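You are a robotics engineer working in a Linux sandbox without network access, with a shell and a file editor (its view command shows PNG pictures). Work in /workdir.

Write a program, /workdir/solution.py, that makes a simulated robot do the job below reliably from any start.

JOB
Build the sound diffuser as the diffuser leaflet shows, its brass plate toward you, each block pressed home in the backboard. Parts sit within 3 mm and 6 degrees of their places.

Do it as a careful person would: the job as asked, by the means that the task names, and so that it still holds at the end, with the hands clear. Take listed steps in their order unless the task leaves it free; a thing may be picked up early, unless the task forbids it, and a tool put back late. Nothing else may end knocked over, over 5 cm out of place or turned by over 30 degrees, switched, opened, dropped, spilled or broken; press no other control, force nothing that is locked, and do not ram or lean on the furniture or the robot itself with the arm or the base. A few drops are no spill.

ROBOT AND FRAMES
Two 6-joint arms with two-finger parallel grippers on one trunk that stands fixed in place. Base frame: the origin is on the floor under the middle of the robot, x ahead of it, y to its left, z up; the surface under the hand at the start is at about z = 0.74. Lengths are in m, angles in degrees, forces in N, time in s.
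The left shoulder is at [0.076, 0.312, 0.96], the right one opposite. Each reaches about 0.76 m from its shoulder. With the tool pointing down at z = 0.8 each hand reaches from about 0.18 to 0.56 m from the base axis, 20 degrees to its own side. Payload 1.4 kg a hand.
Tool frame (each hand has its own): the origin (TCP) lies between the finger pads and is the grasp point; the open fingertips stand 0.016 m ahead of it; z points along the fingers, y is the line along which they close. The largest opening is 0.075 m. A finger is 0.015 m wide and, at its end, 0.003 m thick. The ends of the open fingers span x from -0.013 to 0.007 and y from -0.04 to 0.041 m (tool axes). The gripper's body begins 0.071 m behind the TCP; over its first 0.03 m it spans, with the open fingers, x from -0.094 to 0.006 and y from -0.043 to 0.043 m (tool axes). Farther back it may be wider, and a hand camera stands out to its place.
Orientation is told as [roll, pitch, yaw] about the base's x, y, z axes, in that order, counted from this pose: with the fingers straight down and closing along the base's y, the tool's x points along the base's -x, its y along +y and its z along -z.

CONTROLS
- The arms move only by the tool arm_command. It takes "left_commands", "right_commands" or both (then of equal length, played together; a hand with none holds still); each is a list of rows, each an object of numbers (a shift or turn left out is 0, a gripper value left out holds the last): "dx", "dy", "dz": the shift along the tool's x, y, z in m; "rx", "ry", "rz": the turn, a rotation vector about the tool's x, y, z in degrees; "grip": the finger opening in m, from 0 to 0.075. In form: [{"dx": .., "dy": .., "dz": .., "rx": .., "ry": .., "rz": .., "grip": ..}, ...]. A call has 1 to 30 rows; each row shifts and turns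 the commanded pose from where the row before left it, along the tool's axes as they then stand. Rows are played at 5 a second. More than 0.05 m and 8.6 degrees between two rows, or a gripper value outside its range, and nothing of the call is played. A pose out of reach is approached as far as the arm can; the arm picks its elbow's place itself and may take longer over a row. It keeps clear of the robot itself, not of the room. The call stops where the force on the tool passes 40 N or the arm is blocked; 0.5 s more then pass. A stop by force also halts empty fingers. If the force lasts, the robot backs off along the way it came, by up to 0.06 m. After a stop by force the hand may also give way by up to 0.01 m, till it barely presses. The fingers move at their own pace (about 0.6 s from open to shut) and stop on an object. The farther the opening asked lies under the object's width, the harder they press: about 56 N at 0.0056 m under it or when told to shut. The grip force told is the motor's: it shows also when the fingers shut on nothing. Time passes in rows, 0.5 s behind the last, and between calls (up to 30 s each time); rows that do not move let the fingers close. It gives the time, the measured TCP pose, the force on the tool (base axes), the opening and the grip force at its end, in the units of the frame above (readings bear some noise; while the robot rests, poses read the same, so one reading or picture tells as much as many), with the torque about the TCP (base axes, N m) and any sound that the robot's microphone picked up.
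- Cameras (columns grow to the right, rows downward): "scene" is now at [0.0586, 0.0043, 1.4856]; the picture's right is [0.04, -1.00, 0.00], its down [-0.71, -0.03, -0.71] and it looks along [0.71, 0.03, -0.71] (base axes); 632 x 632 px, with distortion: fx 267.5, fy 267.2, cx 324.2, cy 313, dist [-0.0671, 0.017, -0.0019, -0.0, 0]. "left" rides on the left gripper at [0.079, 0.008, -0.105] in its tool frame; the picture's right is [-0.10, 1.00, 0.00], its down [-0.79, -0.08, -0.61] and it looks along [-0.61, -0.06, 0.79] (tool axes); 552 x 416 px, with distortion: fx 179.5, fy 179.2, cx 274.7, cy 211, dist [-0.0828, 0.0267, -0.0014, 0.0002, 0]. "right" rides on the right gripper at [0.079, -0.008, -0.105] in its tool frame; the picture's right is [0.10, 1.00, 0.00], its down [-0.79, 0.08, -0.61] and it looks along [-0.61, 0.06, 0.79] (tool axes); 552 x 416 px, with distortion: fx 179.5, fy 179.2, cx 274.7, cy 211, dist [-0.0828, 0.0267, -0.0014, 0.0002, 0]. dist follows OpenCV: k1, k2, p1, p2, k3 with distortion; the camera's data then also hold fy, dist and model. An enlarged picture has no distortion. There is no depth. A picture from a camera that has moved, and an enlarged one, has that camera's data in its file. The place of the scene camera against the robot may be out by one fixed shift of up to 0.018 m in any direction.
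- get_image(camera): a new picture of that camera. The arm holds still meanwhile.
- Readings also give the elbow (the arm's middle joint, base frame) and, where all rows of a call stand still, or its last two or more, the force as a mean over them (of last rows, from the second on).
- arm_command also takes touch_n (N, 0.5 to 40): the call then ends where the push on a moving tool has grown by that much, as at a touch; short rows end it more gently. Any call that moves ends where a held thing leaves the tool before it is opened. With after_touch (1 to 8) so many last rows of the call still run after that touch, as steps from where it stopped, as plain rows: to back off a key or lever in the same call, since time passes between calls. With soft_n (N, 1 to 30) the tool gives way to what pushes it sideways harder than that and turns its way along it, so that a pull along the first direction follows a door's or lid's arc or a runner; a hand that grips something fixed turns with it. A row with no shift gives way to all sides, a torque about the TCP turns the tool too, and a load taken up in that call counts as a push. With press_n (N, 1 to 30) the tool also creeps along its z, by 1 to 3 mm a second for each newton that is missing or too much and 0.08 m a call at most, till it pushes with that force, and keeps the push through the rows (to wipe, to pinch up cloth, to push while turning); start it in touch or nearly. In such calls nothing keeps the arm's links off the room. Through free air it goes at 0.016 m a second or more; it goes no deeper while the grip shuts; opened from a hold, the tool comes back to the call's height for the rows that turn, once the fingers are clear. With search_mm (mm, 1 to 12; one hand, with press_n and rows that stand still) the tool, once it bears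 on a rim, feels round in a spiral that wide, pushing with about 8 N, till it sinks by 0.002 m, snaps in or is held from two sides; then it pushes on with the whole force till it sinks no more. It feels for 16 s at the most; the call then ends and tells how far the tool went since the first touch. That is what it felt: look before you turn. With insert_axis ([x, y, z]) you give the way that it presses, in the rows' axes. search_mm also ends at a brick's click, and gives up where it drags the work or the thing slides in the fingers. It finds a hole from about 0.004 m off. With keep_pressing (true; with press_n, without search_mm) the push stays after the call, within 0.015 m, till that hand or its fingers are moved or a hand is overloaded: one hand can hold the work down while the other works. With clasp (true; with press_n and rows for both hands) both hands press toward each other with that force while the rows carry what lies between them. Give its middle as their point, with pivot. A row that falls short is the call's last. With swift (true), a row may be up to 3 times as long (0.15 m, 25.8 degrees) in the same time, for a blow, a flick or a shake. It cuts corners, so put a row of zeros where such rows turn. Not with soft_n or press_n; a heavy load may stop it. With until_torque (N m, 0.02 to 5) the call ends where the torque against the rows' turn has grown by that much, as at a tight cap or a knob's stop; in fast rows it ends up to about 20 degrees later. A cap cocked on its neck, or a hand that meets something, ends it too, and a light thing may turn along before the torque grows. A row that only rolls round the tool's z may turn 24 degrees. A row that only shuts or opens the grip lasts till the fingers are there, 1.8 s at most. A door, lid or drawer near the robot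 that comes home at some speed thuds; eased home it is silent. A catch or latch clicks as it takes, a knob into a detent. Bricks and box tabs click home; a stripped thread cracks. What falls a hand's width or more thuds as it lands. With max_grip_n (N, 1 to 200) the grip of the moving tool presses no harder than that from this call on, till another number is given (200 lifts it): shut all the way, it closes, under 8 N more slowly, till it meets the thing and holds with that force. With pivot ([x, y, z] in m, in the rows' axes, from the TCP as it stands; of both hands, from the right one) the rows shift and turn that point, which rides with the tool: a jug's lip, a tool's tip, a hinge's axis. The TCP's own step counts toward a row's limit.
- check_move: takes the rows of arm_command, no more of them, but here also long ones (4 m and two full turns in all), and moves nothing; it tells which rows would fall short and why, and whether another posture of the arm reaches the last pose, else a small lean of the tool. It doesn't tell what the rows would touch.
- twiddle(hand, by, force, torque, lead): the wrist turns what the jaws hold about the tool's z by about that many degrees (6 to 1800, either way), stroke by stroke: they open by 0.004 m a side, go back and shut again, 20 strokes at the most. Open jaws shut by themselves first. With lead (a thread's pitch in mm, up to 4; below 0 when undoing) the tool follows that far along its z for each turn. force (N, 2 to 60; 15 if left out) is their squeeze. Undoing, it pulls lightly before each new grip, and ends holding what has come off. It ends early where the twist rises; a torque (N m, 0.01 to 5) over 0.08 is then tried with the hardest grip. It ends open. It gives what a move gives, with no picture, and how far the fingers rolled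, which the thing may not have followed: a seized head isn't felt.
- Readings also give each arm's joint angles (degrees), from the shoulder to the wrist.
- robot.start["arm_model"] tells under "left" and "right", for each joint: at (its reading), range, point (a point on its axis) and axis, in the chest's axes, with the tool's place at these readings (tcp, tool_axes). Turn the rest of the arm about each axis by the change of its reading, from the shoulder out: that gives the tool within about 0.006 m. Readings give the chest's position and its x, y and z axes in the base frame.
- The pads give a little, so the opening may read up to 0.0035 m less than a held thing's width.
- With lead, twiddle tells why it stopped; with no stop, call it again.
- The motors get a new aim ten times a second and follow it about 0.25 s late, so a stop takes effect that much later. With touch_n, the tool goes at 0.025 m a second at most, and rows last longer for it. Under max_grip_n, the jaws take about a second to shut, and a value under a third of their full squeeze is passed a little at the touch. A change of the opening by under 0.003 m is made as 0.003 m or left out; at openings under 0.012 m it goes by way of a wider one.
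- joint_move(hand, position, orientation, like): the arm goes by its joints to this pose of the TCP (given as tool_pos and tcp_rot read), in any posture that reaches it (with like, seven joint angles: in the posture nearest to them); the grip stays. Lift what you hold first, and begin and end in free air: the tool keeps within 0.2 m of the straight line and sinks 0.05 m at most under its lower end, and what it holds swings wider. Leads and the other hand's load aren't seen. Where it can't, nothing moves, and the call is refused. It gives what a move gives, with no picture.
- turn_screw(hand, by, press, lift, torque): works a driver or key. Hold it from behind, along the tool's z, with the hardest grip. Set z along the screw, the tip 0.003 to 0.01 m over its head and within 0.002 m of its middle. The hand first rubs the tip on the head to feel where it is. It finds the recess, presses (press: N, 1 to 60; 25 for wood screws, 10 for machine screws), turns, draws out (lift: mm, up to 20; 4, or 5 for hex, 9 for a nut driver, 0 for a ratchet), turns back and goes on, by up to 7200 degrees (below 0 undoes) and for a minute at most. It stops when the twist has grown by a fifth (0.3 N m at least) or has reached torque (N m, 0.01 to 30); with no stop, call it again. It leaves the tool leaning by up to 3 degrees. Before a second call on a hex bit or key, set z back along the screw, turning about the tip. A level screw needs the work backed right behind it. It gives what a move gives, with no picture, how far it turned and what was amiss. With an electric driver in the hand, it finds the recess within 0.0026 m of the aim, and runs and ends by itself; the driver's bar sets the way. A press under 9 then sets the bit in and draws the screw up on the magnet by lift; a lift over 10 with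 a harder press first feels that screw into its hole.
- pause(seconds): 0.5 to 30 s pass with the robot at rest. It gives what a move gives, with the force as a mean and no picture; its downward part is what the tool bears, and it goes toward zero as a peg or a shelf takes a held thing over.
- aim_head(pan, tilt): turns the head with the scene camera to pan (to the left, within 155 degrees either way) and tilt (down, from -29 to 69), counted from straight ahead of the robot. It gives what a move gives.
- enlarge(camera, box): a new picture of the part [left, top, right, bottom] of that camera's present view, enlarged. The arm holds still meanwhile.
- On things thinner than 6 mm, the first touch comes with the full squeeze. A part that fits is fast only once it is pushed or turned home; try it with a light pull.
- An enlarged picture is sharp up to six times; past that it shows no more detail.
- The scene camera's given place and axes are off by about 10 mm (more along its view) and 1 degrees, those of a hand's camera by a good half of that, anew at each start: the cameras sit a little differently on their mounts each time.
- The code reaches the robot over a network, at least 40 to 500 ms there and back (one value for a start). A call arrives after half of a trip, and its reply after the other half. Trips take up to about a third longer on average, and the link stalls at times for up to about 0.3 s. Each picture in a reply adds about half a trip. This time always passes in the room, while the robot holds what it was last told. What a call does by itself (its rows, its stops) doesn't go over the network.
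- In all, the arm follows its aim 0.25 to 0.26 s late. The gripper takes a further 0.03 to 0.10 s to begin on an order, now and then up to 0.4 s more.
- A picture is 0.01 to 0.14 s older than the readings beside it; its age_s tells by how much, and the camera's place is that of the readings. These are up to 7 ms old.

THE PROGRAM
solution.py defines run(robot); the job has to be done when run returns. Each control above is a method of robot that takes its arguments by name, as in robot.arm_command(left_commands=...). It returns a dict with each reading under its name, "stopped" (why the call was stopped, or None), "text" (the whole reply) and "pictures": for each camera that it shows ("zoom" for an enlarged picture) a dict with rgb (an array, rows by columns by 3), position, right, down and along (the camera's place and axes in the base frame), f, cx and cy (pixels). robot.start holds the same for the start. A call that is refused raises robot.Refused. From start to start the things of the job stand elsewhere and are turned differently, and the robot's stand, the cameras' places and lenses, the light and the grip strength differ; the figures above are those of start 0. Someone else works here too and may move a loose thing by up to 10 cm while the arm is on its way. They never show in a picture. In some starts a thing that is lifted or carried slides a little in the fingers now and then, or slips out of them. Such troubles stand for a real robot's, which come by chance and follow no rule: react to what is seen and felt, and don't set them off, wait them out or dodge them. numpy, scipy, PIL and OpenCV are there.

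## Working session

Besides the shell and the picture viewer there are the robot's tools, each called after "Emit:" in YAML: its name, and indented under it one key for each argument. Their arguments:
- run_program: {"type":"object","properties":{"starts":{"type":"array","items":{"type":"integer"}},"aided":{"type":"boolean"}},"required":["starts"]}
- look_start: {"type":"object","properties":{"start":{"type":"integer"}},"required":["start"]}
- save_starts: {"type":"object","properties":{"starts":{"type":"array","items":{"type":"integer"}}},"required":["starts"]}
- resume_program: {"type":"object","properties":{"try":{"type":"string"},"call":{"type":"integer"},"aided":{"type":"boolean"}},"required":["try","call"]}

Start 0 reads:
time_s: 0.0
left_tool_pos: [0.2526, 0.476, 0.988]
left_tcp_rot: [0.4, 0.6, 0.6]
left_force: [0.0, 0.1, -0.9]
left_ft_torque: [0.02, -0.03, 0.04]
left_finger_gap: 0.0749
left_finger_force: 0.0
left_joint angles: [-36.4, 5.2, 0.0, 97.4, 77.7, 90.6, -35.8]
left_elbow: [0.0949, 0.326, 1.223]
right_tool_pos: [0.2712, -0.4478, 1.0172]
right_tcp_rot: [-0.2, 0.6, -0.5]
right_force: [0.3, 0.2, 0.1]
right_ft_torque: [-0.01, -0.02, 0.0]
right_finger_gap: 0.0749
right_finger_force: 0.2
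right_joint angles: [-29.9, 5.8, 0.0, 90.1, 84.5, 90.4, -29.4]
right_elbow: [0.1012, -0.3229, 1.223]
chest position: [0.0001, -0.0001, 0.9599]
chest axes: [[1.0, 0.0, 0.0], [0.0, 1.0, 0.0], [0.0, 0.0, 1.0]]
head pan, tilt: [2.4, 45.1]
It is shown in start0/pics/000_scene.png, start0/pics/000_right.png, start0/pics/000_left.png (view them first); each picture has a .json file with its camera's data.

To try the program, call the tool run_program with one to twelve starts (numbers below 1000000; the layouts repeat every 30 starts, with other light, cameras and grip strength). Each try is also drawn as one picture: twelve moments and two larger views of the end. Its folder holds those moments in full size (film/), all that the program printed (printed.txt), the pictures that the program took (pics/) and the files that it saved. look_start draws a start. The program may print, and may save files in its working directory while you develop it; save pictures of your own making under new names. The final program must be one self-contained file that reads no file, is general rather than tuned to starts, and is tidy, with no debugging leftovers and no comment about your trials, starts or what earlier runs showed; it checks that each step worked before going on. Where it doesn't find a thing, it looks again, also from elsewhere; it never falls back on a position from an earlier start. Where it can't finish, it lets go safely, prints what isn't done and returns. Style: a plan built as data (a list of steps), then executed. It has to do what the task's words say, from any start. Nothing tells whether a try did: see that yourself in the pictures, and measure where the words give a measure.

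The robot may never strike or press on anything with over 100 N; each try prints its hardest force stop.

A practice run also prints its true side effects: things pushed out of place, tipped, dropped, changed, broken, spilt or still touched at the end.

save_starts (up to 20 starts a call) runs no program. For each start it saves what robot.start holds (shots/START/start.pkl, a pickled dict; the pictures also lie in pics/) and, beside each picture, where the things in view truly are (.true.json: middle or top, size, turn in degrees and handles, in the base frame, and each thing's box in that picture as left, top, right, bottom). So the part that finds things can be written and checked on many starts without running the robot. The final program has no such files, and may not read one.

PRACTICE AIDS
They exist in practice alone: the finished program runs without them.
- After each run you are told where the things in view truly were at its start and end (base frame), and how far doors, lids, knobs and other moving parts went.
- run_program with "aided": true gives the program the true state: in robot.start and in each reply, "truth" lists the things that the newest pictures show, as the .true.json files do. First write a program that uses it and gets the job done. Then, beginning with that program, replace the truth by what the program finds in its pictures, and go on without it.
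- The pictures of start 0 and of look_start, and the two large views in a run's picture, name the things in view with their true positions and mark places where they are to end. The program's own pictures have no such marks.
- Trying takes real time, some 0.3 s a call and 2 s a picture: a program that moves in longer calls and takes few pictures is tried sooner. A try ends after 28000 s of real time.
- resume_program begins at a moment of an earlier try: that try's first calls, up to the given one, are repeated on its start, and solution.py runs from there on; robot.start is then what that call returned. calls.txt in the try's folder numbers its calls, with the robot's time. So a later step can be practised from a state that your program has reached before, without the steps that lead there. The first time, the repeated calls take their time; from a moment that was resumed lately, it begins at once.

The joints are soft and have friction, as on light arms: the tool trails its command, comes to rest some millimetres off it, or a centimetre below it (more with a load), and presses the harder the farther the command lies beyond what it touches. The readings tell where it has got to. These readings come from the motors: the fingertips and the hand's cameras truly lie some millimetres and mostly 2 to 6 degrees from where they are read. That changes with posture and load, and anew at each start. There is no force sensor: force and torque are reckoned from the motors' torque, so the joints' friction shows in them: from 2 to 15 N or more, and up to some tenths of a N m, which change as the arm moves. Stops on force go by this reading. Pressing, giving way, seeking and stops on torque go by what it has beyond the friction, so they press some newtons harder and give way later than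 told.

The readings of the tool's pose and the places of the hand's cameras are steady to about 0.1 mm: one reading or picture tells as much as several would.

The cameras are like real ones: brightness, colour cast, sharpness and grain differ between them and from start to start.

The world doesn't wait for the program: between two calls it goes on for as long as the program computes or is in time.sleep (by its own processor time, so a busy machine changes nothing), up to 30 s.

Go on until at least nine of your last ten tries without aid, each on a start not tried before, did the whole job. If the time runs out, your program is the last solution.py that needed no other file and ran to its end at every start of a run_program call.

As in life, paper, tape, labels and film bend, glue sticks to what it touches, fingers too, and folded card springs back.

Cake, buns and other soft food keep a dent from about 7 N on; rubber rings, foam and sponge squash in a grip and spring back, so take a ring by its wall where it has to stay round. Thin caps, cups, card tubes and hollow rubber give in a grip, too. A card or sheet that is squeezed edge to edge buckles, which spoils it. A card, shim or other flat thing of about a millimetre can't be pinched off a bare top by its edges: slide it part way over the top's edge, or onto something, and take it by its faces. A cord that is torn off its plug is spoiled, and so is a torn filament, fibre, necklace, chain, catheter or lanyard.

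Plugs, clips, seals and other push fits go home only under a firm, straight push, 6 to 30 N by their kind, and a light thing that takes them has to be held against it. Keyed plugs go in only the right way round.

```bash
cd /workdir; ls -laR . | head -50; cat start0/pics/*.json; nproc; free -g; python3 -c "import cv2, numpy, scipy; print(cv2.__version__, numpy.__version__, scipy.__version__)"
```

```text
.:
total 16
drwxr-xr-x  4 agent agent 4096 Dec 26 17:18 .
drwxr-xr-x 22 root  root  4096 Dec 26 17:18 ..
drwxr-xr-x  2 agent agent 4096 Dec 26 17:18 pics
drwxr-xr-x  3 agent agent 4096 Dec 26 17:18 start0

./pics:
total 8
drwxr-xr-x 2 agent agent 4096 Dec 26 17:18 .
drwxr-xr-x 4 agent agent 4096 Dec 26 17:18 ..

./start0:
total 12
drwxr-xr-x 3 agent agent 4096 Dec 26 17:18 .
drwxr-xr-x 4 agent agent 4096 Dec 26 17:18 ..
drwxr-xr-x 2 agent agent 4096 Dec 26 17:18 pics

./start0/pics:
total 1208
drwxr-xr-x 2 agent agent   4096 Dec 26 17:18 .
drwxr-xr-x 3 agent agent   4096 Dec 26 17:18 ..
-rw-r--r-- 1 agent agent    277 Jan  1  1970 000_left.json
-rw-r--r-- 1 agent agent 354359 Jan  1  1970 000_left.png
-rw-r--r-- 1 agent agent    278 Jan  1  1970 000_right.json
-rw-r--r-- 1 agent agent 297561 Jan  1  1970 000_right.png
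-rw-r--r-- 1 agent agent    274 Jan  1  1970 000_scene.json
-rw-r--r-- 1 agent agent 559425 Jan  1  1970 000_scene.png
{"position": [0.1751, 0.4829, 1.0946], "right": [0.0887, 0.9961, 0.0068], "down": [0.7934, -0.0748, 0.604], "along": [0.6022, -0.0482, -0.7969], "f": 179.5, "cx": 274.7, "cy": 211.0, "fy": 179.2, "dist": [-0.0828, 0.0267, -0.0014, 0.0002, 0], "model": "radial", "age_s": 0.053}{"position": [0.1935, -0.4541, 1.1229], "right": [-0.0873, 0.9962, -0.0006], "down": [0.7931, 0.0698, 0.605], "along": [0.6027, 0.0523, -0.7962], "f": 179.5, "cx": 274.7, "cy": 211.0, "fy": 179.2, "dist": [-0.0828, 0.0267, -0.0014, 0.0002, 0], "model": "radial", "age_s": 0.043}{"position": [0.0586, 0.0043, 1.4856], "right": [0.0411, -0.9992, 0.0], "down": [-0.7073, -0.0291, -0.7063], "along": [0.7057, 0.0291, -0.7079], "f": 267.5, "cx": 324.2, "cy": 313.0, "fy": 267.2, "dist": [-0.0671, 0.017, -0.0019, -0.0, 0], "model": "radial", "age_s": 0.032}2
               total        used        free      shared  buff/cache   available
Mem:               3           0           3           0           0           3
Swap:              0           0           0
4.12.0 2.3.5 1.16.1
```

View /workdir/start0/pics/000_scene.png

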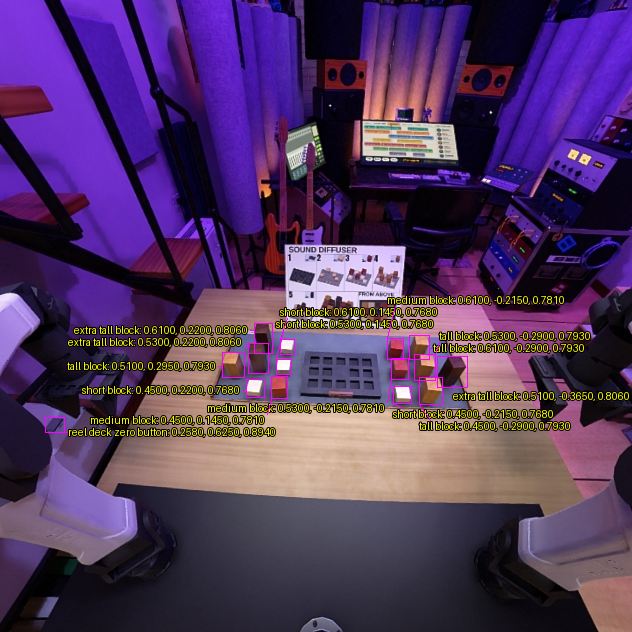

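View /workdir/start0/pics/000_right.png

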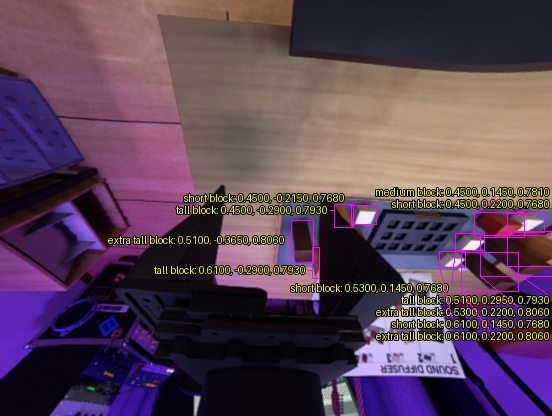

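View /workdir/start0/pics/000_left.png

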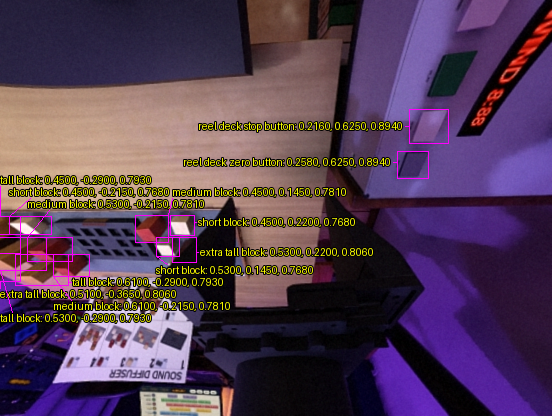

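Emit:
save_starts:
  starts: [0,1,2,3,4,5,6,7,8,9,10,11,12,13,14,15,16,17,18,19]

```text
shots/0: start.pkl, pics/000_scene.true.json, pics/000_right.true.json, pics/000_left.true.json
shots/1: start.pkl, pics/000_scene.true.json, pics/000_right.true.json, pics/000_left.true.json
shots/2: start.pkl, pics/000_scene.true.json, pics/000_right.true.json, pics/000_left.true.json
shots/3: start.pkl, pics/000_scene.true.json, pics/000_right.true.json, pics/000_left.true.json
shots/4: start.pkl, pics/000_scene.true.json, pics/000_right.true.json, pics/000_left.true.json
shots/5: start.pkl, pics/000_scene.true.json, pics/000_right.true.json, pics/000_left.true.json
shots/6: start.pkl, pics/000_scene.true.json, pics/000_right.true.json, pics/000_left.true.json
shots/7: start.pkl, pics/000_scene.true.json, pics/000_right.true.json, pics/000_left.true.json
shots/8: start.pkl, pics/000_scene.true.json, pics/000_right.true.json, pics/000_left.true.json
shots/9: start.pkl, pics/000_scene.true.json, pics/000_right.true.json, pics/000_left.true.json
shots/10: start.pkl, pics/000_scene.true.json, pics/000_right.true.json, pics/000_left.true.json
shots/11: start.pkl, pics/000_scene.true.json, pics/000_right.true.json, pics/000_left.true.json
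shots/12: start.pkl, pics/000_scene.true.json, pics/000_right.true.json, pics/000_left.true.json
shots/13: start.pkl, pics/000_scene.true.json, pics/000_right.true.json, pics/000_left.true.json
shots/14: start.pkl, pics/000_scene.true.json, pics/000_right.true.json, pics/000_left.true.json
shots/15: start.pkl, pics/000_scene.true.json, pics/000_right.true.json, pics/000_left.true.json
shots/16: start.pkl, pics/000_scene.true.json, pics/000_right.true.json, pics/000_left.true.json
shots/17: start.pkl, pics/000_scene.true.json, pics/000_right.true.json, pics/000_left.true.json
shots/18: start.pkl, pics/000_scene.true.json, pics/000_right.true.json, pics/000_left.true.json
shots/19: start.pkl, pics/000_scene.true.json, pics/000_right.true.json, pics/000_left.true.json
```

Emit:
look_start:
  start: 1

```text
time_s: 0.0
left_tool_pos: [0.2857, 0.1723, 1.0154]
left_tcp_rot: [-0.5, 0.2, -0.4]
left_force: [0.2, -0.2, -0.8]
left_ft_torque: [0.01, 0.0, 0.0]
left_finger_gap: 0.075
left_finger_force: 0.0
left_joint angles: [25.1, 6.1, 0.0, 90.1, 83.7, 89.4, 24.7]
left_elbow: [0.1041, 0.28, 1.222]
right_tool_pos: [0.2718, -0.4483, 0.9691]
right_tcp_rot: [0.1, 0.8, -0.5]
right_force: [0.6, 0.1, -0.4]
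right_ft_torque: [-0.01, -0.02, 0.02]
right_finger_gap: 0.075
right_finger_force: 0.0
right_joint angles: [-30.0, 5.9, 0.0, 101.0, 73.9, 90.3, -29.5]
right_elbow: [0.101, -0.324, 1.2229]
chest position: [0.0, 0.0001, 0.9598]
chest axes: [[1.0, 0.0, 0.0], [0.0, 1.0, 0.0], [0.0, 0.0, 1.0]]
head pan, tilt: [-7.0, 55.2]
pictures: runs/002_start1/pics/000_scene.png, runs/002_start1/pics/000_right.png, runs/002_start1/pics/000_left.png
```

```bash
cd /workdir; cat shots/0/pics/000_scene.true.json; echo; python3 -c "
import pickle
d=pickle.load(open('shots/0/start.pkl','rb'))
for k,v in d.items():
    if k=='pictures':
        for c,p in v.items(): print(c,{a:(b if a!='rgb' else b.shape) for a,b in p.items()})
    else: print(k,':',v)
"
```

```text
{"time_s": 0.0, "things": [{"name": "short block", "centre": [0.45, 0.22, 0.768], "size": [0.04, 0.04, 0.037], "yaw": -93.0, "tilt": 0, "foot_top_z": [0.75, 0.787], "box": [246, 379, 264, 397]}, {"name": "tall block", "centre": [0.61, -0.29, 0.793], "size": [0.04, 0.04, 0.087], "yaw": -93.0, "tilt": 0, "foot_top_z": [0.75, 0.837], "box": [409, 335, 429, 359]}, {"name": "medium block", "centre": [0.53, -0.215, 0.781], "size": [0.04, 0.04, 0.062], "yaw": -91.0, "tilt": 0, "foot_top_z": [0.75, 0.812], "box": [391, 358, 408, 379]}, {"name": "tall block", "centre": [0.51, 0.295, 0.793], "size": [0.04, 0.04, 0.087], "yaw": -90.0, "tilt": 0, "foot_top_z": [0.75, 0.837], "box": [222, 352, 244, 377]}, {"name": "short block", "centre": [0.45, -0.215, 0.768], "size": [0.04, 0.04, 0.037], "yaw": -89.0, "tilt": 0, "foot_top_z": [0.75, 0.787], "box": [393, 386, 411, 403]}, {"name": "medium block", "centre": [0.45, 0.145, 0.781], "size": [0.04, 0.04, 0.062], "yaw": -83.0, "tilt": 0, "foot_top_z": [0.75, 0.812], "box": [271, 376, 287, 398]}, {"name":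 "extra tall block", "centre": [0.53, 0.22, 0.806], "size": [0.04, 0.04, 0.112], "yaw": -86.0, "tilt": 0, "foot_top_z": [0.75, 0.862], "box": [248, 343, 268, 373]}, {"name": "short block", "centre": [0.53, 0.145, 0.768], "size": [0.04, 0.04, 0.037], "yaw": -88.0, "tilt": 0, "foot_top_z": [0.75, 0.787], "box": [276, 359, 291, 374]}, {"name": "extra tall block", "centre": [0.51, -0.365, 0.806], "size": [0.04, 0.04, 0.112], "yaw": -83.0, "tilt": 0, "foot_top_z": [0.75, 0.862], "box": [437, 356, 467, 387]}, {"name": "tall block", "centre": [0.45, -0.29, 0.793], "size": [0.04, 0.04, 0.087], "yaw": -94.0, "tilt": 0, "foot_top_z": [0.75, 0.837], "box": [419, 377, 442, 404]}, {"name": "short block", "centre": [0.61, 0.145, 0.768], "size": [0.04, 0.04, 0.037], "yaw": -95.0, "tilt": 0, "foot_top_z": [0.75, 0.787], "box": [280, 339, 294, 354]}, {"name": "extra tall block", "centre": [0.61, 0.22, 0.806], "size": [0.04, 0.04, 0.112], "yaw": -88.0, "tilt": 0, "foot_top_z": [0.75, 0.862], "box": [254, 323, 272, 353]}, {"name": "medium block", "centre": [0.61, -0.215, 0.781], "size": [0.04, 0.04, 0.062], "yaw": -96.0, "tilt": 0, "foot_top_z": [0.75, 0.812], "box": [387, 338, 403, 359]}, {"name": "tall block", "centre": [0.53, -0.29, 0.793], "size": [0.04, 0.04, 0.087], "yaw": -97.0, "tilt": 0, "foot_top_z": [0.75, 0.837], "box": [414, 354, 435, 380]}, {"name": "reel deck zero button", "centre": [0.258, 0.625, 0.894], "handles": [[0.258, 0.625, 0.896]], "moves": "slides", "axis": [0.0, 0.0, -1.0], "now": -0.0, "shut_open": [0.0, 0.002], "box": [45, 417, 64, 432]}, {"name": "reel deck stop button", "centre": [0.216, 0.625, 0.894], "handles": [[0.216, 0.625, 0.896]], "moves": "slides", "axis": [0.0, 0.0, -1.0], "now": -0.0, "shut_open": [0.0, 0.002]}]}
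stopped : None
text : time_s: 0.0
left_tool_pos: [0.2526, 0.476, 0.988]
left_tcp_rot: [0.4, 0.6, 0.6]
left_force: [0.0, 0.1, -0.9]
left_ft_torque: [0.02, -0.03, 0.04]
left_finger_gap: 0.0749
left_finger_force: 0.0
left_joint angles: [-36.4, 5.2, 0.0, 97.4, 77.7, 90.6, -35.8]
left_elbow: [0.0949, 0.326, 1.223]
right_tool_pos: [0.2712, -0.4478, 1.0172]
right_tcp_rot: [-0.2, 0.6, -0.5]
right_force: [0.3, 0.2, 0.1]
right_ft_torque: [-0.01, -0.02, 0.0]
right_finger_gap: 0.0749
right_finger_force: 0.2
right_joint angles: [-29.9, 5.8, 0.0, 90.1, 84.5, 90.4, -29.4]
right_elbow: [0.1012, -0.3229, 1.223]
chest position: [0.0001, -0.0001, 0.9599]
chest axes: [[1.0, 0.0, 0.0], [0.0, 1.0, 0.0], [0.0, 0.0, 1.0]]
head pan, tilt: [2.4, 45.1]
time_s : 0.0
left_tool_pos : [0.2526, 0.476, 0.988]
left_tcp_rot : [0.4, 0.6, 0.6]
left_force : [0.0, 0.1, -0.9]
left_ft_torque : [0.02, -0.03, 0.04]
left_finger_gap : 0.0749
left_finger_force : 0.0
left_joint angles : [-36.4, 5.2, 0.0, 97.4, 77.7, 90.6, -35.8]
left_elbow : [0.0949, 0.326, 1.223]
right_tool_pos : [0.2712, -0.4478, 1.0172]
right_tcp_rot : [-0.2, 0.6, -0.5]
right_force : [0.3, 0.2, 0.1]
right_ft_torque : [-0.01, -0.02, 0.0]
right_finger_gap : 0.0749
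right_finger_force : 0.2
right_joint angles : [-29.9, 5.8, 0.0, 90.1, 84.5, 90.4, -29.4]
right_elbow : [0.1012, -0.3229, 1.223]
chest position : [0.0001, -0.0001, 0.9599]
chest axes : [[1.0, 0.0, 0.0], [0.0, 1.0, 0.0], [0.0, 0.0, 1.0]]
head pan, tilt : [2.4, 45.1]
scene {'position': array([0.0586, 0.0043, 1.4856]), 'right': array([ 0.0411, -0.9992,  0.    ]), 'down': array([-0.7073, -0.0291, -0.7063]), 'along': array([ 0.7057,  0.0291, -0.7079]), 'f': 267.5, 'cx': 324.2, 'cy': 313.0, 'fy': 267.2, 'dist': array([-0.0671,  0.017 , -0.0019, -0.    ,  0.    ]), 'model': 'radial', 'age_s': 0.032, 'rgb': (632, 632, 3)}
right {'position': array([ 0.1935, -0.4541,  1.1229]), 'right': array([-8.730e-02,  9.962e-01, -6.000e-04]), 'down': array([0.7931, 0.0698, 0.605 ]), 'along': array([ 0.6027,  0.0523, -0.7962]), 'f': 179.5, 'cx': 274.7, 'cy': 211.0, 'fy': 179.2, 'dist': array([-0.0828,  0.0267, -0.0014,  0.0002,  0.    ]), 'model': 'radial', 'age_s': 0.043, 'rgb': (416, 552, 3)}
left {'position': array([0.1751, 0.4829, 1.0946]), 'right': array([0.0887, 0.9961, 0.0068]), 'down': array([ 0.7934, -0.0748,  0.604 ]), 'along': array([ 0.6022, -0.0482, -0.7969]), 'f': 179.5, 'cx': 274.7, 'cy': 211.0, 'fy': 179.2, 'dist': array([-0.0828,  0.0267, -0.0014,  0.0002,  0.    ]), 'model': 'radial', 'age_s': 0.053, 'rgb': (416, 552, 3)}
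arm_model : {'left': {'at': [-36.37, 5.21, 0.0, 97.4, 77.66, 90.63, -35.78], 'range': [[-148.0, 173.0], [-88.0, 118.0], [0.0, 0.0], [2.0, 175.0], [-88.0, 88.0], [2.0, 178.0], [-118.0, 118.0]], 'point': [[0.06, 0.3, -0.0409], [0.0761, 0.3118, 0.0], [0.0761, 0.3118, 0.0], [0.0954, 0.3261, 0.2629], [0.2985, 0.4756, 0.268], [0.33, 0.4989, 0.1938], [0.2978, 0.4757, 0.1587]], 'axis': [[0.0, 0.0, -1.0], [-0.593, 0.8052, 0.0], [0.0, 0.0, 0.0], [-0.593, 0.8052, 0.0], [-0.593, 0.8052, 0.0], [0.8052, 0.593, -0.0047], [0.0103, -0.0061, 0.9999]], 'slides': [False, False, False, False, False, False, False], 'tcp': [0.2525, 0.476, 0.0281], 'tool_axes': [[-0.9999, -0.0103, 0.0102], [-0.0102, 0.9999, 0.0062], [-0.0103, 0.0061, -0.9999]]}, 'right': {'at': [-29.88, 5.82, 0.0, 90.09, 84.48, 90.43, -29.38], 'range': [[-148.0, 173.0], [-88.0, 118.0], [0.0, 0.0], [2.0, 175.0], [-88.0, 88.0], [2.0, 178.0], [-118.0, 118.0]], 'point': [[0.06, -0.3, -0.0409], [0.0774, -0.3099, 0.0], [0.0774, -0.3099, 0.0], [0.1006, -0.3233, 0.2626], [0.3172, -0.4478, 0.2971], [0.351, -0.4672, 0.2228], [0.3164, -0.4477, 0.1878]], 'axis': [[0.0, 0.0, 1.0], [0.4983, 0.867, 0.0], [0.0, 0.0, 0.0], [0.4983, 0.867, 0.0], [0.4983, 0.867, 0.0], [-0.867, 0.4982, 0.0069], [-0.0096, -0.003, -1.0]], 'slides': [False, False, False, False, False, False, False], 'tcp': [0.2712, -0.4477, 0.0572], 'tool_axes': [[-0.9999, 0.0088, 0.0096], [0.0087, 1.0, -0.0031], [-0.0096, -0.003, -1.0]]}}
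```

View /workdir/runs/002_start1/pics/000_scene.png

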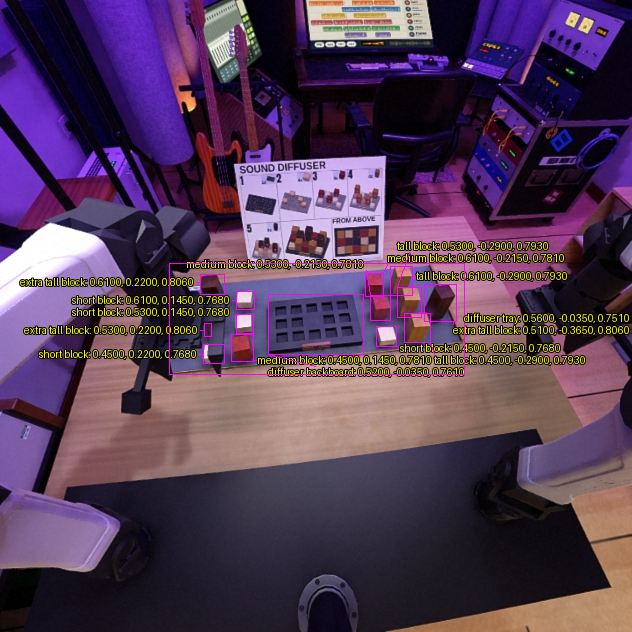

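```bash
cd /workdir; python3 -c "
import json,glob,pickle
for s in range(20):
    seen={}
    for c in ['scene','left','right']:
        t=json.load(open(f'shots/{s}/pics/000_{c}.true.json'))
        for th in t['things']:
            seen[(th['name'],tuple(th['centre']))]=th
    d=pickle.load(open(f'shots/{s}/start.pkl','rb'))
    print('---',s,d['left_tool_pos'],d['right_tool_pos'],d['head pan, tilt'] if 'head pan, tilt' in d else '')
    for k in sorted(seen):
        th=seen[k]
        if s<4 or 'block' not in th['name']:
            print('  ',th['name'],th['centre'],th.get('size'),th.get('yaw'),th.get('foot_top_z'))
"
```

```text
--- 0 [0.2526, 0.476, 0.988] [0.2712, -0.4478, 1.0172] [2.4, 45.1]
   extra tall block [0.51, -0.365, 0.806] [0.04, 0.04, 0.112] -83.0 [0.75, 0.862]
   extra tall block [0.53, 0.22, 0.806] [0.04, 0.04, 0.112] -86.0 [0.75, 0.862]
   extra tall block [0.61, 0.22, 0.806] [0.04, 0.04, 0.112] -88.0 [0.75, 0.862]
   medium block [0.45, 0.145, 0.781] [0.04, 0.04, 0.062] -83.0 [0.75, 0.812]
   medium block [0.53, -0.215, 0.781] [0.04, 0.04, 0.062] -91.0 [0.75, 0.812]
   medium block [0.61, -0.215, 0.781] [0.04, 0.04, 0.062] -96.0 [0.75, 0.812]
   reel deck stop button [0.216, 0.625, 0.894] None None None
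   reel deck zero button [0.258, 0.625, 0.894] None None None
   short block [0.45, -0.215, 0.768] [0.04, 0.04, 0.037] -89.0 [0.75, 0.787]
   short block [0.45, 0.22, 0.768] [0.04, 0.04, 0.037] -93.0 [0.75, 0.787]
   short block [0.53, 0.145, 0.768] [0.04, 0.04, 0.037] -88.0 [0.75, 0.787]
   short block [0.61, 0.145, 0.768] [0.04, 0.04, 0.037] -95.0 [0.75, 0.787]
   tall block [0.45, -0.29, 0.793] [0.04, 0.04, 0.087] -94.0 [0.75, 0.837]
   tall block [0.51, 0.295, 0.793] [0.04, 0.04, 0.087] -90.0 [0.75, 0.837]
   tall block [0.53, -0.29, 0.793] [0.04, 0.04, 0.087] -97.0 [0.75, 0.837]
   tall block [0.61, -0.29, 0.793] [0.04, 0.04, 0.087] -93.0 [0.75, 0.837]
--- 1 [0.2857, 0.1723, 1.0154] [0.2718, -0.4483, 0.9691] [-7.0, 55.2]
   diffuser backboard [0.52, -0.035, 0.761] [0.238, 0.154, 0.022] -90.0 [0.75, 0.772]
   diffuser tray [0.56, -0.035, 0.751] [0.78, 0.28, 0.022] -90.0 [0.74, 0.762]
   extra tall block [0.51, -0.365, 0.806] [0.04, 0.04, 0.112] -83.0 [0.75, 0.862]
   extra tall block [0.53, 0.22, 0.806] [0.04, 0.04, 0.112] -86.0 [0.75, 0.862]
   extra tall block [0.61, 0.22, 0.806] [0.04, 0.04, 0.112] -88.0 [0.75, 0.862]
   medium block [0.45, 0.145, 0.781] [0.04, 0.04, 0.062] -83.0 [0.75, 0.812]
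   medium block [0.53, -0.215, 0.781] [0.04, 0.04, 0.062] -91.0 [0.75, 0.812]
   medium block [0.61, -0.215, 0.781] [0.04, 0.04, 0.062] -96.0 [0.75, 0.812]
   short block [0.45, -0.215, 0.768] [0.04, 0.04, 0.037] -89.0 [0.75, 0.787]
   short block [0.45, 0.22, 0.768] [0.04, 0.04, 0.037] -93.0 [0.75, 0.787]
   short block [0.53, 0.145, 0.768] [0.04, 0.04, 0.037] -88.0 [0.75, 0.787]
   short block [0.61, 0.145, 0.768] [0.04, 0.04, 0.037] -95.0 [0.75, 0.787]
   tall block [0.45, -0.29, 0.793] [0.04, 0.04, 0.087] -94.0 [0.75, 0.837]
   tall block [0.51, 0.295, 0.793] [0.04, 0.04, 0.087] -90.0 [0.75, 0.837]
   tall block [0.53, -0.29, 0.793] [0.04, 0.04, 0.087] -97.0 [0.75, 0.837]
   tall block [0.61, -0.29, 0.793] [0.04, 0.04, 0.087] -93.0 [0.75, 0.837]
--- 2 [0.2878, 0.1709, 1.001] [0.2751, -0.4515, 0.9715] [-3.4, 52.5]
   diffuser backboard [0.52, -0.035, 0.761] [0.238, 0.154, 0.022] -90.0 [0.75, 0.772]
   diffuser tray [0.56, -0.035, 0.751] [0.78, 0.28, 0.022] -90.0 [0.74, 0.762]
   extra tall block [0.51, -0.365, 0.806] [0.04, 0.04, 0.112] -83.0 [0.75, 0.862]
   extra tall block [0.53, 0.22, 0.806] [0.04, 0.04, 0.112] -86.0 [0.75, 0.862]
   extra tall block [0.61, 0.22, 0.806] [0.04, 0.04, 0.112] -88.0 [0.75, 0.862]
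   medium block [0.45, 0.145, 0.781] [0.04, 0.04, 0.062] -83.0 [0.75, 0.812]
   medium block [0.53, -0.215, 0.781] [0.04, 0.04, 0.062] -91.0 [0.75, 0.812]
   medium block [0.61, -0.215, 0.781] [0.04, 0.04, 0.062] -96.0 [0.75, 0.812]
   short block [0.45, -0.215, 0.768] [0.04, 0.04, 0.037] -89.0 [0.75, 0.787]
   short block [0.45, 0.22, 0.768] [0.04, 0.04, 0.037] -93.0 [0.75, 0.787]
   short block [0.53, 0.145, 0.768] [0.04, 0.04, 0.037] -88.0 [0.75, 0.787]
   short block [0.61, 0.145, 0.768] [0.04, 0.04, 0.037] -95.0 [0.75, 0.787]
   tall block [0.45, -0.29, 0.793] [0.04, 0.04, 0.087] -94.0 [0.75, 0.837]
   tall block [0.51, 0.295, 0.793] [0.04, 0.04, 0.087] -90.0 [0.75, 0.837]
   tall block [0.53, -0.29, 0.793] [0.04, 0.04, 0.087] -97.0 [0.75, 0.837]
   tall block [0.61, -0.29, 0.793] [0.04, 0.04, 0.087] -93.0 [0.75, 0.837]
--- 3 [0.3626, 0.2103, 0.9712] [0.2709, -0.4483, 0.9687] [-7.6, 59.3]
   diffuser backboard [0.52, -0.035, 0.761] [0.238, 0.154, 0.022] -90.0 [0.75, 0.772]
   diffuser tray [0.56, -0.035, 0.751] [0.78, 0.28, 0.022] -90.0 [0.74, 0.762]
   extra tall block [0.51, -0.365, 0.806] [0.04, 0.04, 0.112] -83.0 [0.75, 0.862]
   extra tall block [0.53, 0.22, 0.806] [0.04, 0.04, 0.112] -86.0 [0.75, 0.862]
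   extra tall block [0.61, 0.22, 0.806] [0.04, 0.04, 0.112] -88.0 [0.75, 0.862]
   medium block [0.45, 0.145, 0.781] [0.04, 0.04, 0.062] -83.0 [0.75, 0.812]
   medium block [0.53, -0.215, 0.781] [0.04, 0.04, 0.062] -91.0 [0.75, 0.812]
   medium block [0.61, -0.215, 0.781] [0.04, 0.04, 0.062] -96.0 [0.75, 0.812]
   short block [0.45, -0.215, 0.768] [0.04, 0.04, 0.037] -89.0 [0.75, 0.787]
   short block [0.45, 0.22, 0.768] [0.04, 0.04, 0.037] -93.0 [0.75, 0.787]
   short block [0.53, 0.145, 0.768] [0.04, 0.04, 0.037] -88.0 [0.75, 0.787]
   short block [0.61, 0.145, 0.768] [0.04, 0.04, 0.037] -95.0 [0.75, 0.787]
   tall block [0.45, -0.29, 0.793] [0.04, 0.04, 0.087] -94.0 [0.75, 0.837]
   tall block [0.51, 0.295, 0.793] [0.04, 0.04, 0.087] -90.0 [0.75, 0.837]
   tall block [0.53, -0.29, 0.793] [0.04, 0.04, 0.087] -97.0 [0.75, 0.837]
   tall block [0.61, -0.29, 0.793] [0.04, 0.04, 0.087] -93.0 [0.75, 0.837]
--- 4 [0.2496, 0.4732, 0.9673] [0.2737, -0.4515, 1.008] [-5.7, 49.7]
   reel deck stop button [0.216, 0.625, 0.894] None None None
   reel deck zero button [0.258, 0.625, 0.894] None None None
--- 5 [0.3338, 0.2119, 0.9707] [0.2713, -0.4486, 0.9691] [-1.9, 45.0]
   diffuser backboard [0.52, -0.035, 0.761] [0.238, 0.154, 0.022] -90.0 [0.75, 0.772]
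   diffuser tray [0.56, -0.035, 0.751] [0.78, 0.28, 0.022] -90.0 [0.74, 0.762]
--- 6 [0.2516, 0.4747, 0.967] [0.2741, -0.4495, 0.9689] [-7.8, 49.4]
   reel deck stop button [0.216, 0.625, 0.894] None None None
   reel deck zero button [0.258, 0.625, 0.894] None None None
--- 7 [0.2511, 0.4739, 0.9675] [0.2725, -0.4488, 1.0085] [-3.3, 59.1]
   reel deck stop button [0.216, 0.625, 0.894] None None None
   reel deck zero button [0.258, 0.625, 0.894] None None None
--- 8 [0.2527, 0.4764, 0.991] [0.2701, -0.4474, 0.9673] [-7.5, 55.0]
   reel deck stop button [0.216, 0.625, 0.894] None None None
   reel deck zero button [0.258, 0.625, 0.894] None None None
--- 9 [0.2535, 0.4749, 1.0246] [0.2703, -0.4488, 0.9692] [-7.5, 53.1]
   reel deck stop button [0.216, 0.625, 0.894] None None None
   reel deck zero button [0.258, 0.625, 0.894] None None None
--- 10 [0.2536, 0.477, 0.9672] [0.2705, -0.4493, 0.9683] [-1.3, 51.1]
   reel deck stop button [0.216, 0.625, 0.894] None None None
   reel deck zero button [0.258, 0.625, 0.894] None None None
--- 11 [0.2522, 0.4748, 1.0146] [0.2734, -0.4501, 0.9692] [-3.6, 63.7]
   reel deck stop button [0.216, 0.625, 0.894] None None None
   reel deck zero button [0.258, 0.625, 0.894] None None None
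--- 12 [0.2544, 0.4758, 1.0222] [0.2722, -0.4488, 0.9689] [-6.3, 57.6]
   reel deck stop button [0.216, 0.625, 0.894] None None None
   reel deck zero button [0.258, 0.625, 0.894] None None None
--- 13 [0.2533, 0.4756, 0.9669] [0.2725, -0.4501, 0.9678] [2.5, 53.6]
   reel deck stop button [0.216, 0.625, 0.894] None None None
   reel deck zero button [0.258, 0.625, 0.894] None None None
--- 14 [0.2548, 0.4764, 1.0127] [0.2751, -0.4511, 0.9992] [-0.4, 60.1]
   reel deck stop button [0.216, 0.625, 0.894] None None None
   reel deck zero button [0.258, 0.625, 0.894] None None None
--- 15 [0.2518, 0.4744, 0.9676] [0.2724, -0.4491, 1.0157] [-4.4, 48.8]
   reel deck stop button [0.216, 0.625, 0.894] None None None
   reel deck zero button [0.258, 0.625, 0.894] None None None
--- 16 [0.2829, 0.1762, 0.9961] [0.2724, -0.4474, 0.969] [-4.4, 58.9]
   diffuser backboard [0.52, -0.035, 0.761] [0.238, 0.154, 0.022] -90.0 [0.75, 0.772]
   diffuser tray [0.56, -0.035, 0.751] [0.78, 0.28, 0.022] -90.0 [0.74, 0.762]
--- 17 [0.2511, 0.4738, 0.9925] [0.2745, -0.4516, 1.0017] [0.0, 50.3]
   reel deck stop button [0.216, 0.625, 0.894] None None None
   reel deck zero button [0.258, 0.625, 0.894] None None None
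--- 18 [0.3384, 0.2047, 0.9712] [0.2707, -0.4477, 0.9691] [-1.1, 42.7]
   diffuser backboard [0.52, -0.035, 0.761] [0.238, 0.154, 0.022] -90.0 [0.75, 0.772]
   diffuser tray [0.56, -0.035, 0.751] [0.78, 0.28, 0.022] -90.0 [0.74, 0.762]
--- 19 [0.2859, 0.1735, 1.0174] [0.2733, -0.4478, 1.0014] [-6.3, 57.0]
   diffuser backboard [0.52, -0.035, 0.761] [0.238, 0.154, 0.022] -90.0 [0.75, 0.772]
   diffuser tray [0.56, -0.035, 0.751] [0.78, 0.28, 0.022] -90.0 [0.74, 0.762]
```

Emit:
save_starts:
  starts: [20,21,22,23,24,25,26,27,28,29]

```text
shots/20: start.pkl, pics/000_scene.true.json, pics/000_right.true.json, pics/000_left.true.json
shots/21: start.pkl, pics/000_scene.true.json, pics/000_right.true.json, pics/000_left.true.json
shots/22: start.pkl, pics/000_scene.true.json, pics/000_right.true.json, pics/000_left.true.json
shots/23: start.pkl, pics/000_scene.true.json, pics/000_right.true.json, pics/000_left.true.json
shots/24: start.pkl, pics/000_scene.true.json, pics/000_right.true.json, pics/000_left.true.json
shots/25: start.pkl, pics/000_scene.true.json, pics/000_right.true.json, pics/000_left.true.json
shots/26: start.pkl, pics/000_scene.true.json, pics/000_right.true.json, pics/000_left.true.json
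shots/27: start.pkl, pics/000_scene.true.json, pics/000_right.true.json, pics/000_left.true.json
shots/28: start.pkl, pics/000_scene.true.json, pics/000_right.true.json, pics/000_left.true.json
shots/29: start.pkl, pics/000_scene.true.json, pics/000_right.true.json, pics/000_left.true.json
```

```bash
cd /workdir; python3 -c "
import json,glob,pickle
for s in range(30):
    seen={}
    for c in ['scene','left','right']:
        t=json.load(open(f'shots/{s}/pics/000_{c}.true.json'))
        for th in t['things']:
            seen[(th['name'],tuple(th['centre']))]=th
    d=pickle.load(open(f'shots/{s}/start.pkl','rb'))
    print('---',s,d['left_tool_pos'],d['right_tool_pos'], len(seen), hash(tuple(sorted((k,v['yaw']) for k,v in seen.items() if 'block' in k[0])))%10000, [k for k in seen if 'block' not in k[0]])
"
python3 -c "
from PIL import Image
W=Image.new('RGB',(632*3,632*2))
for i,s in enumerate([2,4,9,13,22,27]):
    W.paste(Image.open(f'shots/{s}/pics/000_scene.png'),((i%3)*632,(i//3)*632))
W.save('pics/m.png')
"
```

```text
--- 0 [0.2526, 0.476, 0.988] [0.2712, -0.4478, 1.0172] 16 4642 [('reel deck zero button', (0.258, 0.625, 0.894)), ('reel deck stop button', (0.216, 0.625, 0.894))]
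--- 1 [0.2857, 0.1723, 1.0154] [0.2718, -0.4483, 0.9691] 16 4642 [('diffuser backboard', (0.52, -0.035, 0.761)), ('diffuser tray', (0.56, -0.035, 0.751))]
--- 2 [0.2878, 0.1709, 1.001] [0.2751, -0.4515, 0.9715] 16 4642 [('diffuser backboard', (0.52, -0.035, 0.761)), ('diffuser tray', (0.56, -0.035, 0.751))]
--- 3 [0.3626, 0.2103, 0.9712] [0.2709, -0.4483, 0.9687] 16 4642 [('diffuser backboard', (0.52, -0.035, 0.761)), ('diffuser tray', (0.56, -0.035, 0.751))]
--- 4 [0.2496, 0.4732, 0.9673] [0.2737, -0.4515, 1.008] 16 4642 [('reel deck zero button', (0.258, 0.625, 0.894)), ('reel deck stop button', (0.216, 0.625, 0.894))]
--- 5 [0.3338, 0.2119, 0.9707] [0.2713, -0.4486, 0.9691] 16 4642 [('diffuser backboard', (0.52, -0.035, 0.761)), ('diffuser tray', (0.56, -0.035, 0.751))]
--- 6 [0.2516, 0.4747, 0.967] [0.2741, -0.4495, 0.9689] 16 4642 [('reel deck zero button', (0.258, 0.625, 0.894)), ('reel deck stop button', (0.216, 0.625, 0.894))]
--- 7 [0.2511, 0.4739, 0.9675] [0.2725, -0.4488, 1.0085] 16 4642 [('reel deck zero button', (0.258, 0.625, 0.894)), ('reel deck stop button', (0.216, 0.625, 0.894))]
--- 8 [0.2527, 0.4764, 0.991] [0.2701, -0.4474, 0.9673] 16 4642 [('reel deck zero button', (0.258, 0.625, 0.894)), ('reel deck stop button', (0.216, 0.625, 0.894))]
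--- 9 [0.2535, 0.4749, 1.0246] [0.2703, -0.4488, 0.9692] 16 4642 [('reel deck zero button', (0.258, 0.625, 0.894)), ('reel deck stop button', (0.216, 0.625, 0.894))]
--- 10 [0.2536, 0.477, 0.9672] [0.2705, -0.4493, 0.9683] 16 4642 [('reel deck zero button', (0.258, 0.625, 0.894)), ('reel deck stop button', (0.216, 0.625, 0.894))]
--- 11 [0.2522, 0.4748, 1.0146] [0.2734, -0.4501, 0.9692] 16 4642 [('reel deck zero button', (0.258, 0.625, 0.894)), ('reel deck stop button', (0.216, 0.625, 0.894))]
--- 12 [0.2544, 0.4758, 1.0222] [0.2722, -0.4488, 0.9689] 16 4642 [('reel deck zero button', (0.258, 0.625, 0.894)), ('reel deck stop button', (0.216, 0.625, 0.894))]
--- 13 [0.2533, 0.4756, 0.9669] [0.2725, -0.4501, 0.9678] 16 4642 [('reel deck zero button', (0.258, 0.625, 0.894)), ('reel deck stop button', (0.216, 0.625, 0.894))]
--- 14 [0.2548, 0.4764, 1.0127] [0.2751, -0.4511, 0.9992] 16 4642 [('reel deck zero button', (0.258, 0.625, 0.894)), ('reel deck stop button', (0.216, 0.625, 0.894))]
--- 15 [0.2518, 0.4744, 0.9676] [0.2724, -0.4491, 1.0157] 16 4642 [('reel deck zero button', (0.258, 0.625, 0.894)), ('reel deck stop button', (0.216, 0.625, 0.894))]
--- 16 [0.2829, 0.1762, 0.9961] [0.2724, -0.4474, 0.969] 16 4642 [('diffuser backboard', (0.52, -0.035, 0.761)), ('diffuser tray', (0.56, -0.035, 0.751))]
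--- 17 [0.2511, 0.4738, 0.9925] [0.2745, -0.4516, 1.0017] 16 4642 [('reel deck zero button', (0.258, 0.625, 0.894)), ('reel deck stop button', (0.216, 0.625, 0.894))]
--- 18 [0.3384, 0.2047, 0.9712] [0.2707, -0.4477, 0.9691] 16 4642 [('diffuser backboard', (0.52, -0.035, 0.761)), ('diffuser tray', (0.56, -0.035, 0.751))]
--- 19 [0.2859, 0.1735, 1.0174] [0.2733, -0.4478, 1.0014] 16 4642 [('diffuser backboard', (0.52, -0.035, 0.761)), ('diffuser tray', (0.56, -0.035, 0.751))]
--- 20 [0.2532, 0.4758, 0.9665] [0.2706, -0.4484, 0.969] 16 4642 [('reel deck zero button', (0.258, 0.625, 0.894)), ('reel deck stop button', (0.216, 0.625, 0.894))]
--- 21 [0.2837, 0.175, 1.0243] [0.2716, -0.4509, 0.9686] 16 4642 [('diffuser backboard', (0.52, -0.035, 0.761)), ('diffuser tray', (0.56, -0.035, 0.751))]
--- 22 [0.251, 0.4735, 0.9676] [0.2737, -0.4518, 0.9683] 16 4642 [('reel deck zero button', (0.258, 0.625, 0.894)), ('reel deck stop button', (0.216, 0.625, 0.894))]
--- 23 [0.2536, 0.4761, 1.0004] [0.2711, -0.4497, 0.9682] 16 4642 [('reel deck zero button', (0.258, 0.625, 0.894)), ('reel deck stop button', (0.216, 0.625, 0.894))]
--- 24 [0.34, 0.2039, 0.9705] [0.2729, -0.4489, 0.9966] 16 4642 [('diffuser backboard', (0.52, -0.035, 0.761)), ('diffuser tray', (0.56, -0.035, 0.751))]
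--- 25 [0.2523, 0.4755, 0.9674] [0.272, -0.4472, 1.0052] 16 4642 [('reel deck zero button', (0.258, 0.625, 0.894)), ('reel deck stop button', (0.216, 0.625, 0.894))]
--- 26 [0.2505, 0.4726, 1.022] [0.2722, -0.4503, 0.9679] 16 4642 [('reel deck zero button', (0.258, 0.625, 0.894)), ('reel deck stop button', (0.216, 0.625, 0.894))]
--- 27 [0.2527, 0.4732, 1.0243] [0.2754, -0.4514, 0.9689] 16 4642 [('reel deck zero button', (0.258, 0.625, 0.894)), ('reel deck stop button', (0.216, 0.625, 0.894))]
--- 28 [0.2495, 0.4727, 0.9644] [0.2727, -0.4483, 0.9983] 16 4642 [('reel deck zero button', (0.258, 0.625, 0.894)), ('reel deck stop button', (0.216, 0.625, 0.894))]
--- 29 [0.2543, 0.4746, 0.9903] [0.2749, -0.4517, 0.9711] 16 4642 [('reel deck zero button', (0.258, 0.625, 0.894)), ('reel deck stop button', (0.216, 0.625, 0.894))]
```

View /workdir/pics/m.png

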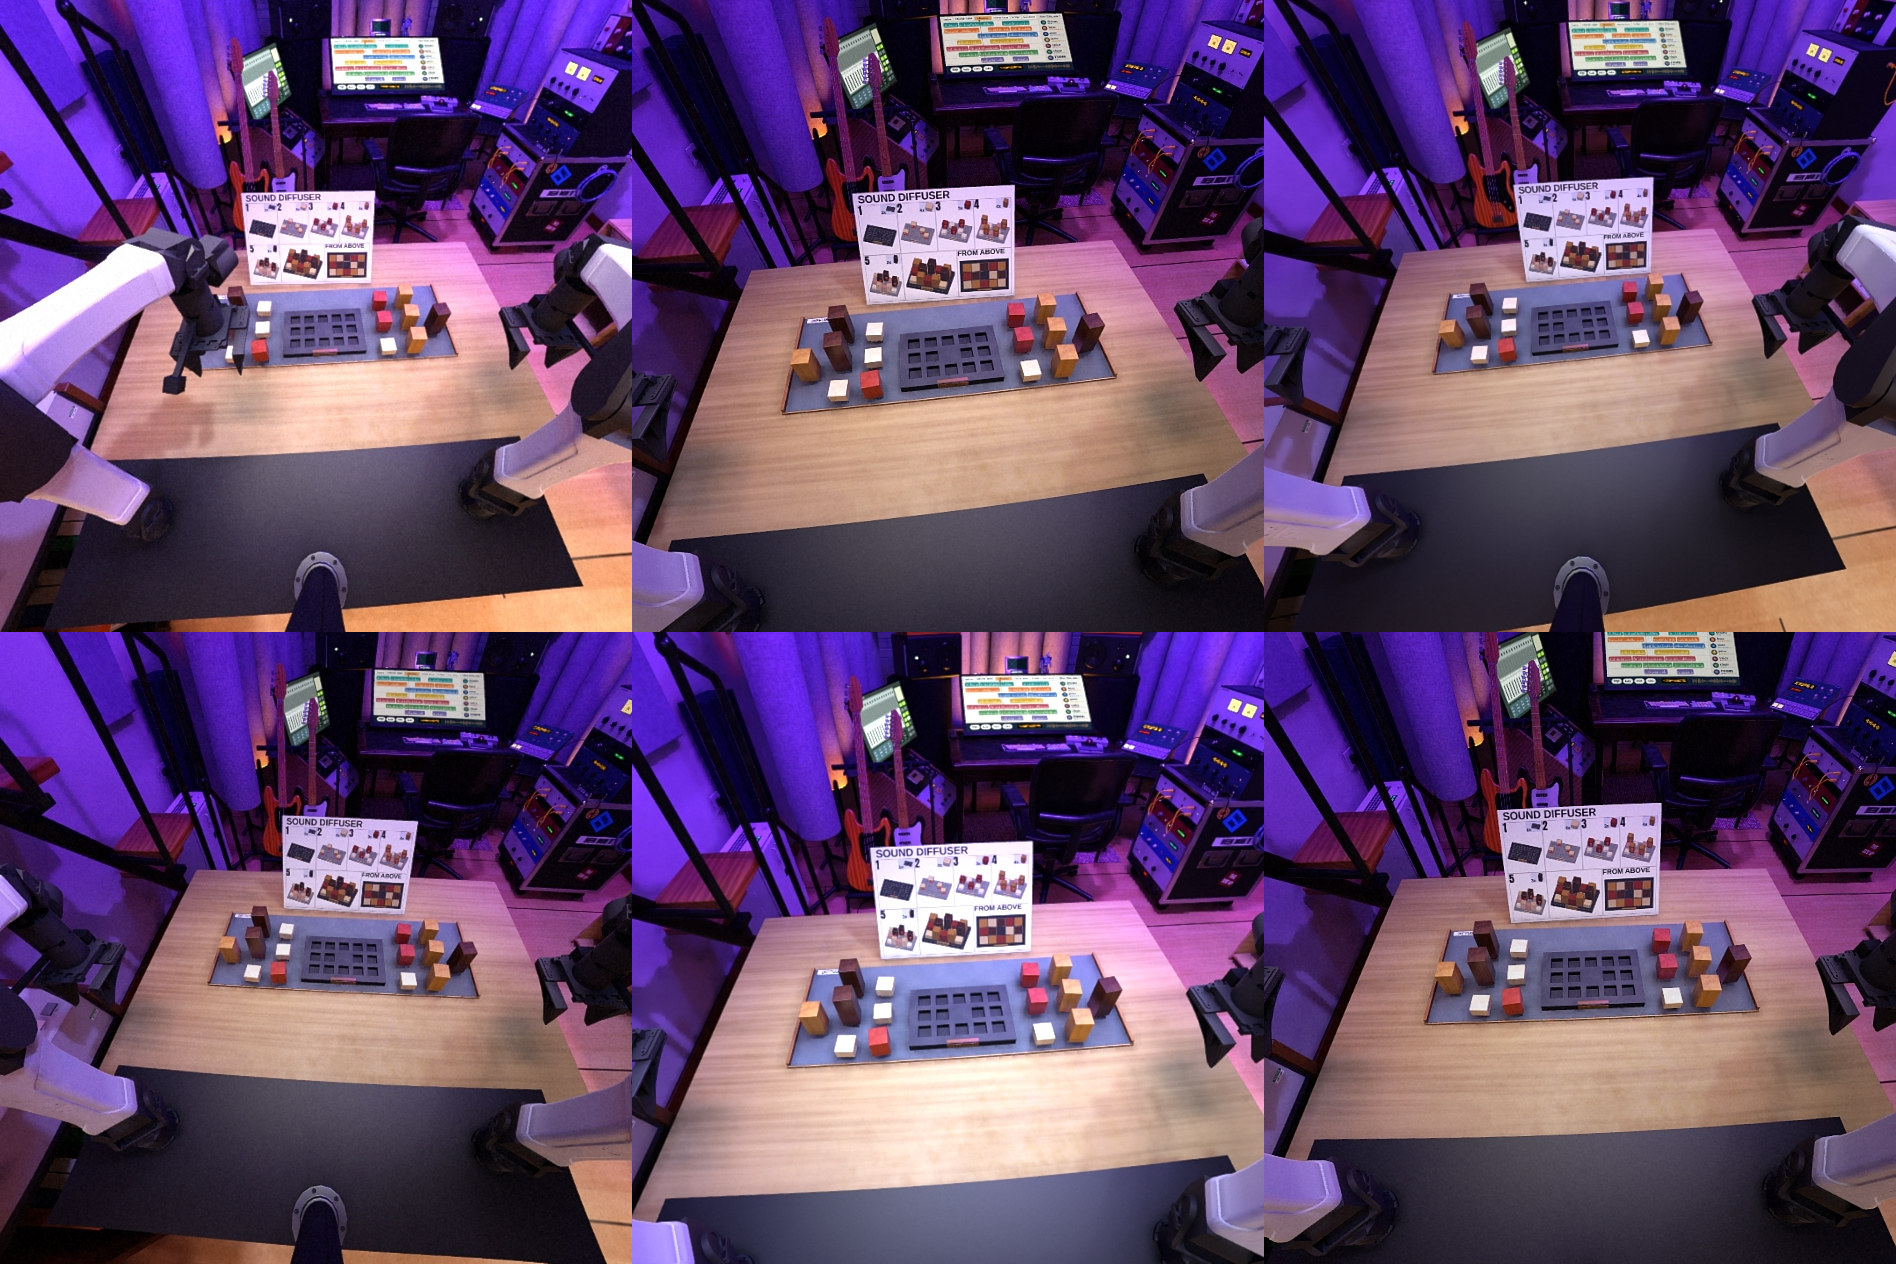

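```bash
cd /workdir; cat > solution.py <<'EOF'
import numpy as np, pickle
def proj(p, X):
    d=np.asarray(X)-p['position']
    z=d@p['along']
    return np.array([p['cx']+p['f']*(d@p['right'])/z, p['cy']+p['f']*(d@p['down'])/z])
def run(robot):
    r=robot.aim_head(pan=-3,tilt=45)
    print(r['text']); print(r.keys())
    r=robot.get_image(camera='scene')
    p=r['pictures']['scene']
    out=[r]
    def z(X,h):
        c=proj(p,X)
        r=robot.enlarge(camera='scene',box=[int(c[0]-h),int(c[1]-h),int(c[0]+h),int(c[1]+h)])
        print(r['text']); q=r['pictures']['zoom']; print({k:(v if k!='rgb' else v.shape) for k,v in q.items()})
        out.append(r)
    z([0.76,-0.035,0.87],75)
    z([0.74,-0.13,0.81],30)
    z([0.74,-0.0,0.81],30)
    z([0.52,-0.035,0.77],52)
    z([0.53,0.22,0.79],55)
    z([0.53,-0.29,0.79],55)
    z([0.53,-0.035,0.79],150)
    pickle.dump(out,open('out.pkl','wb'))
EOF
```

```text
(no output)
```

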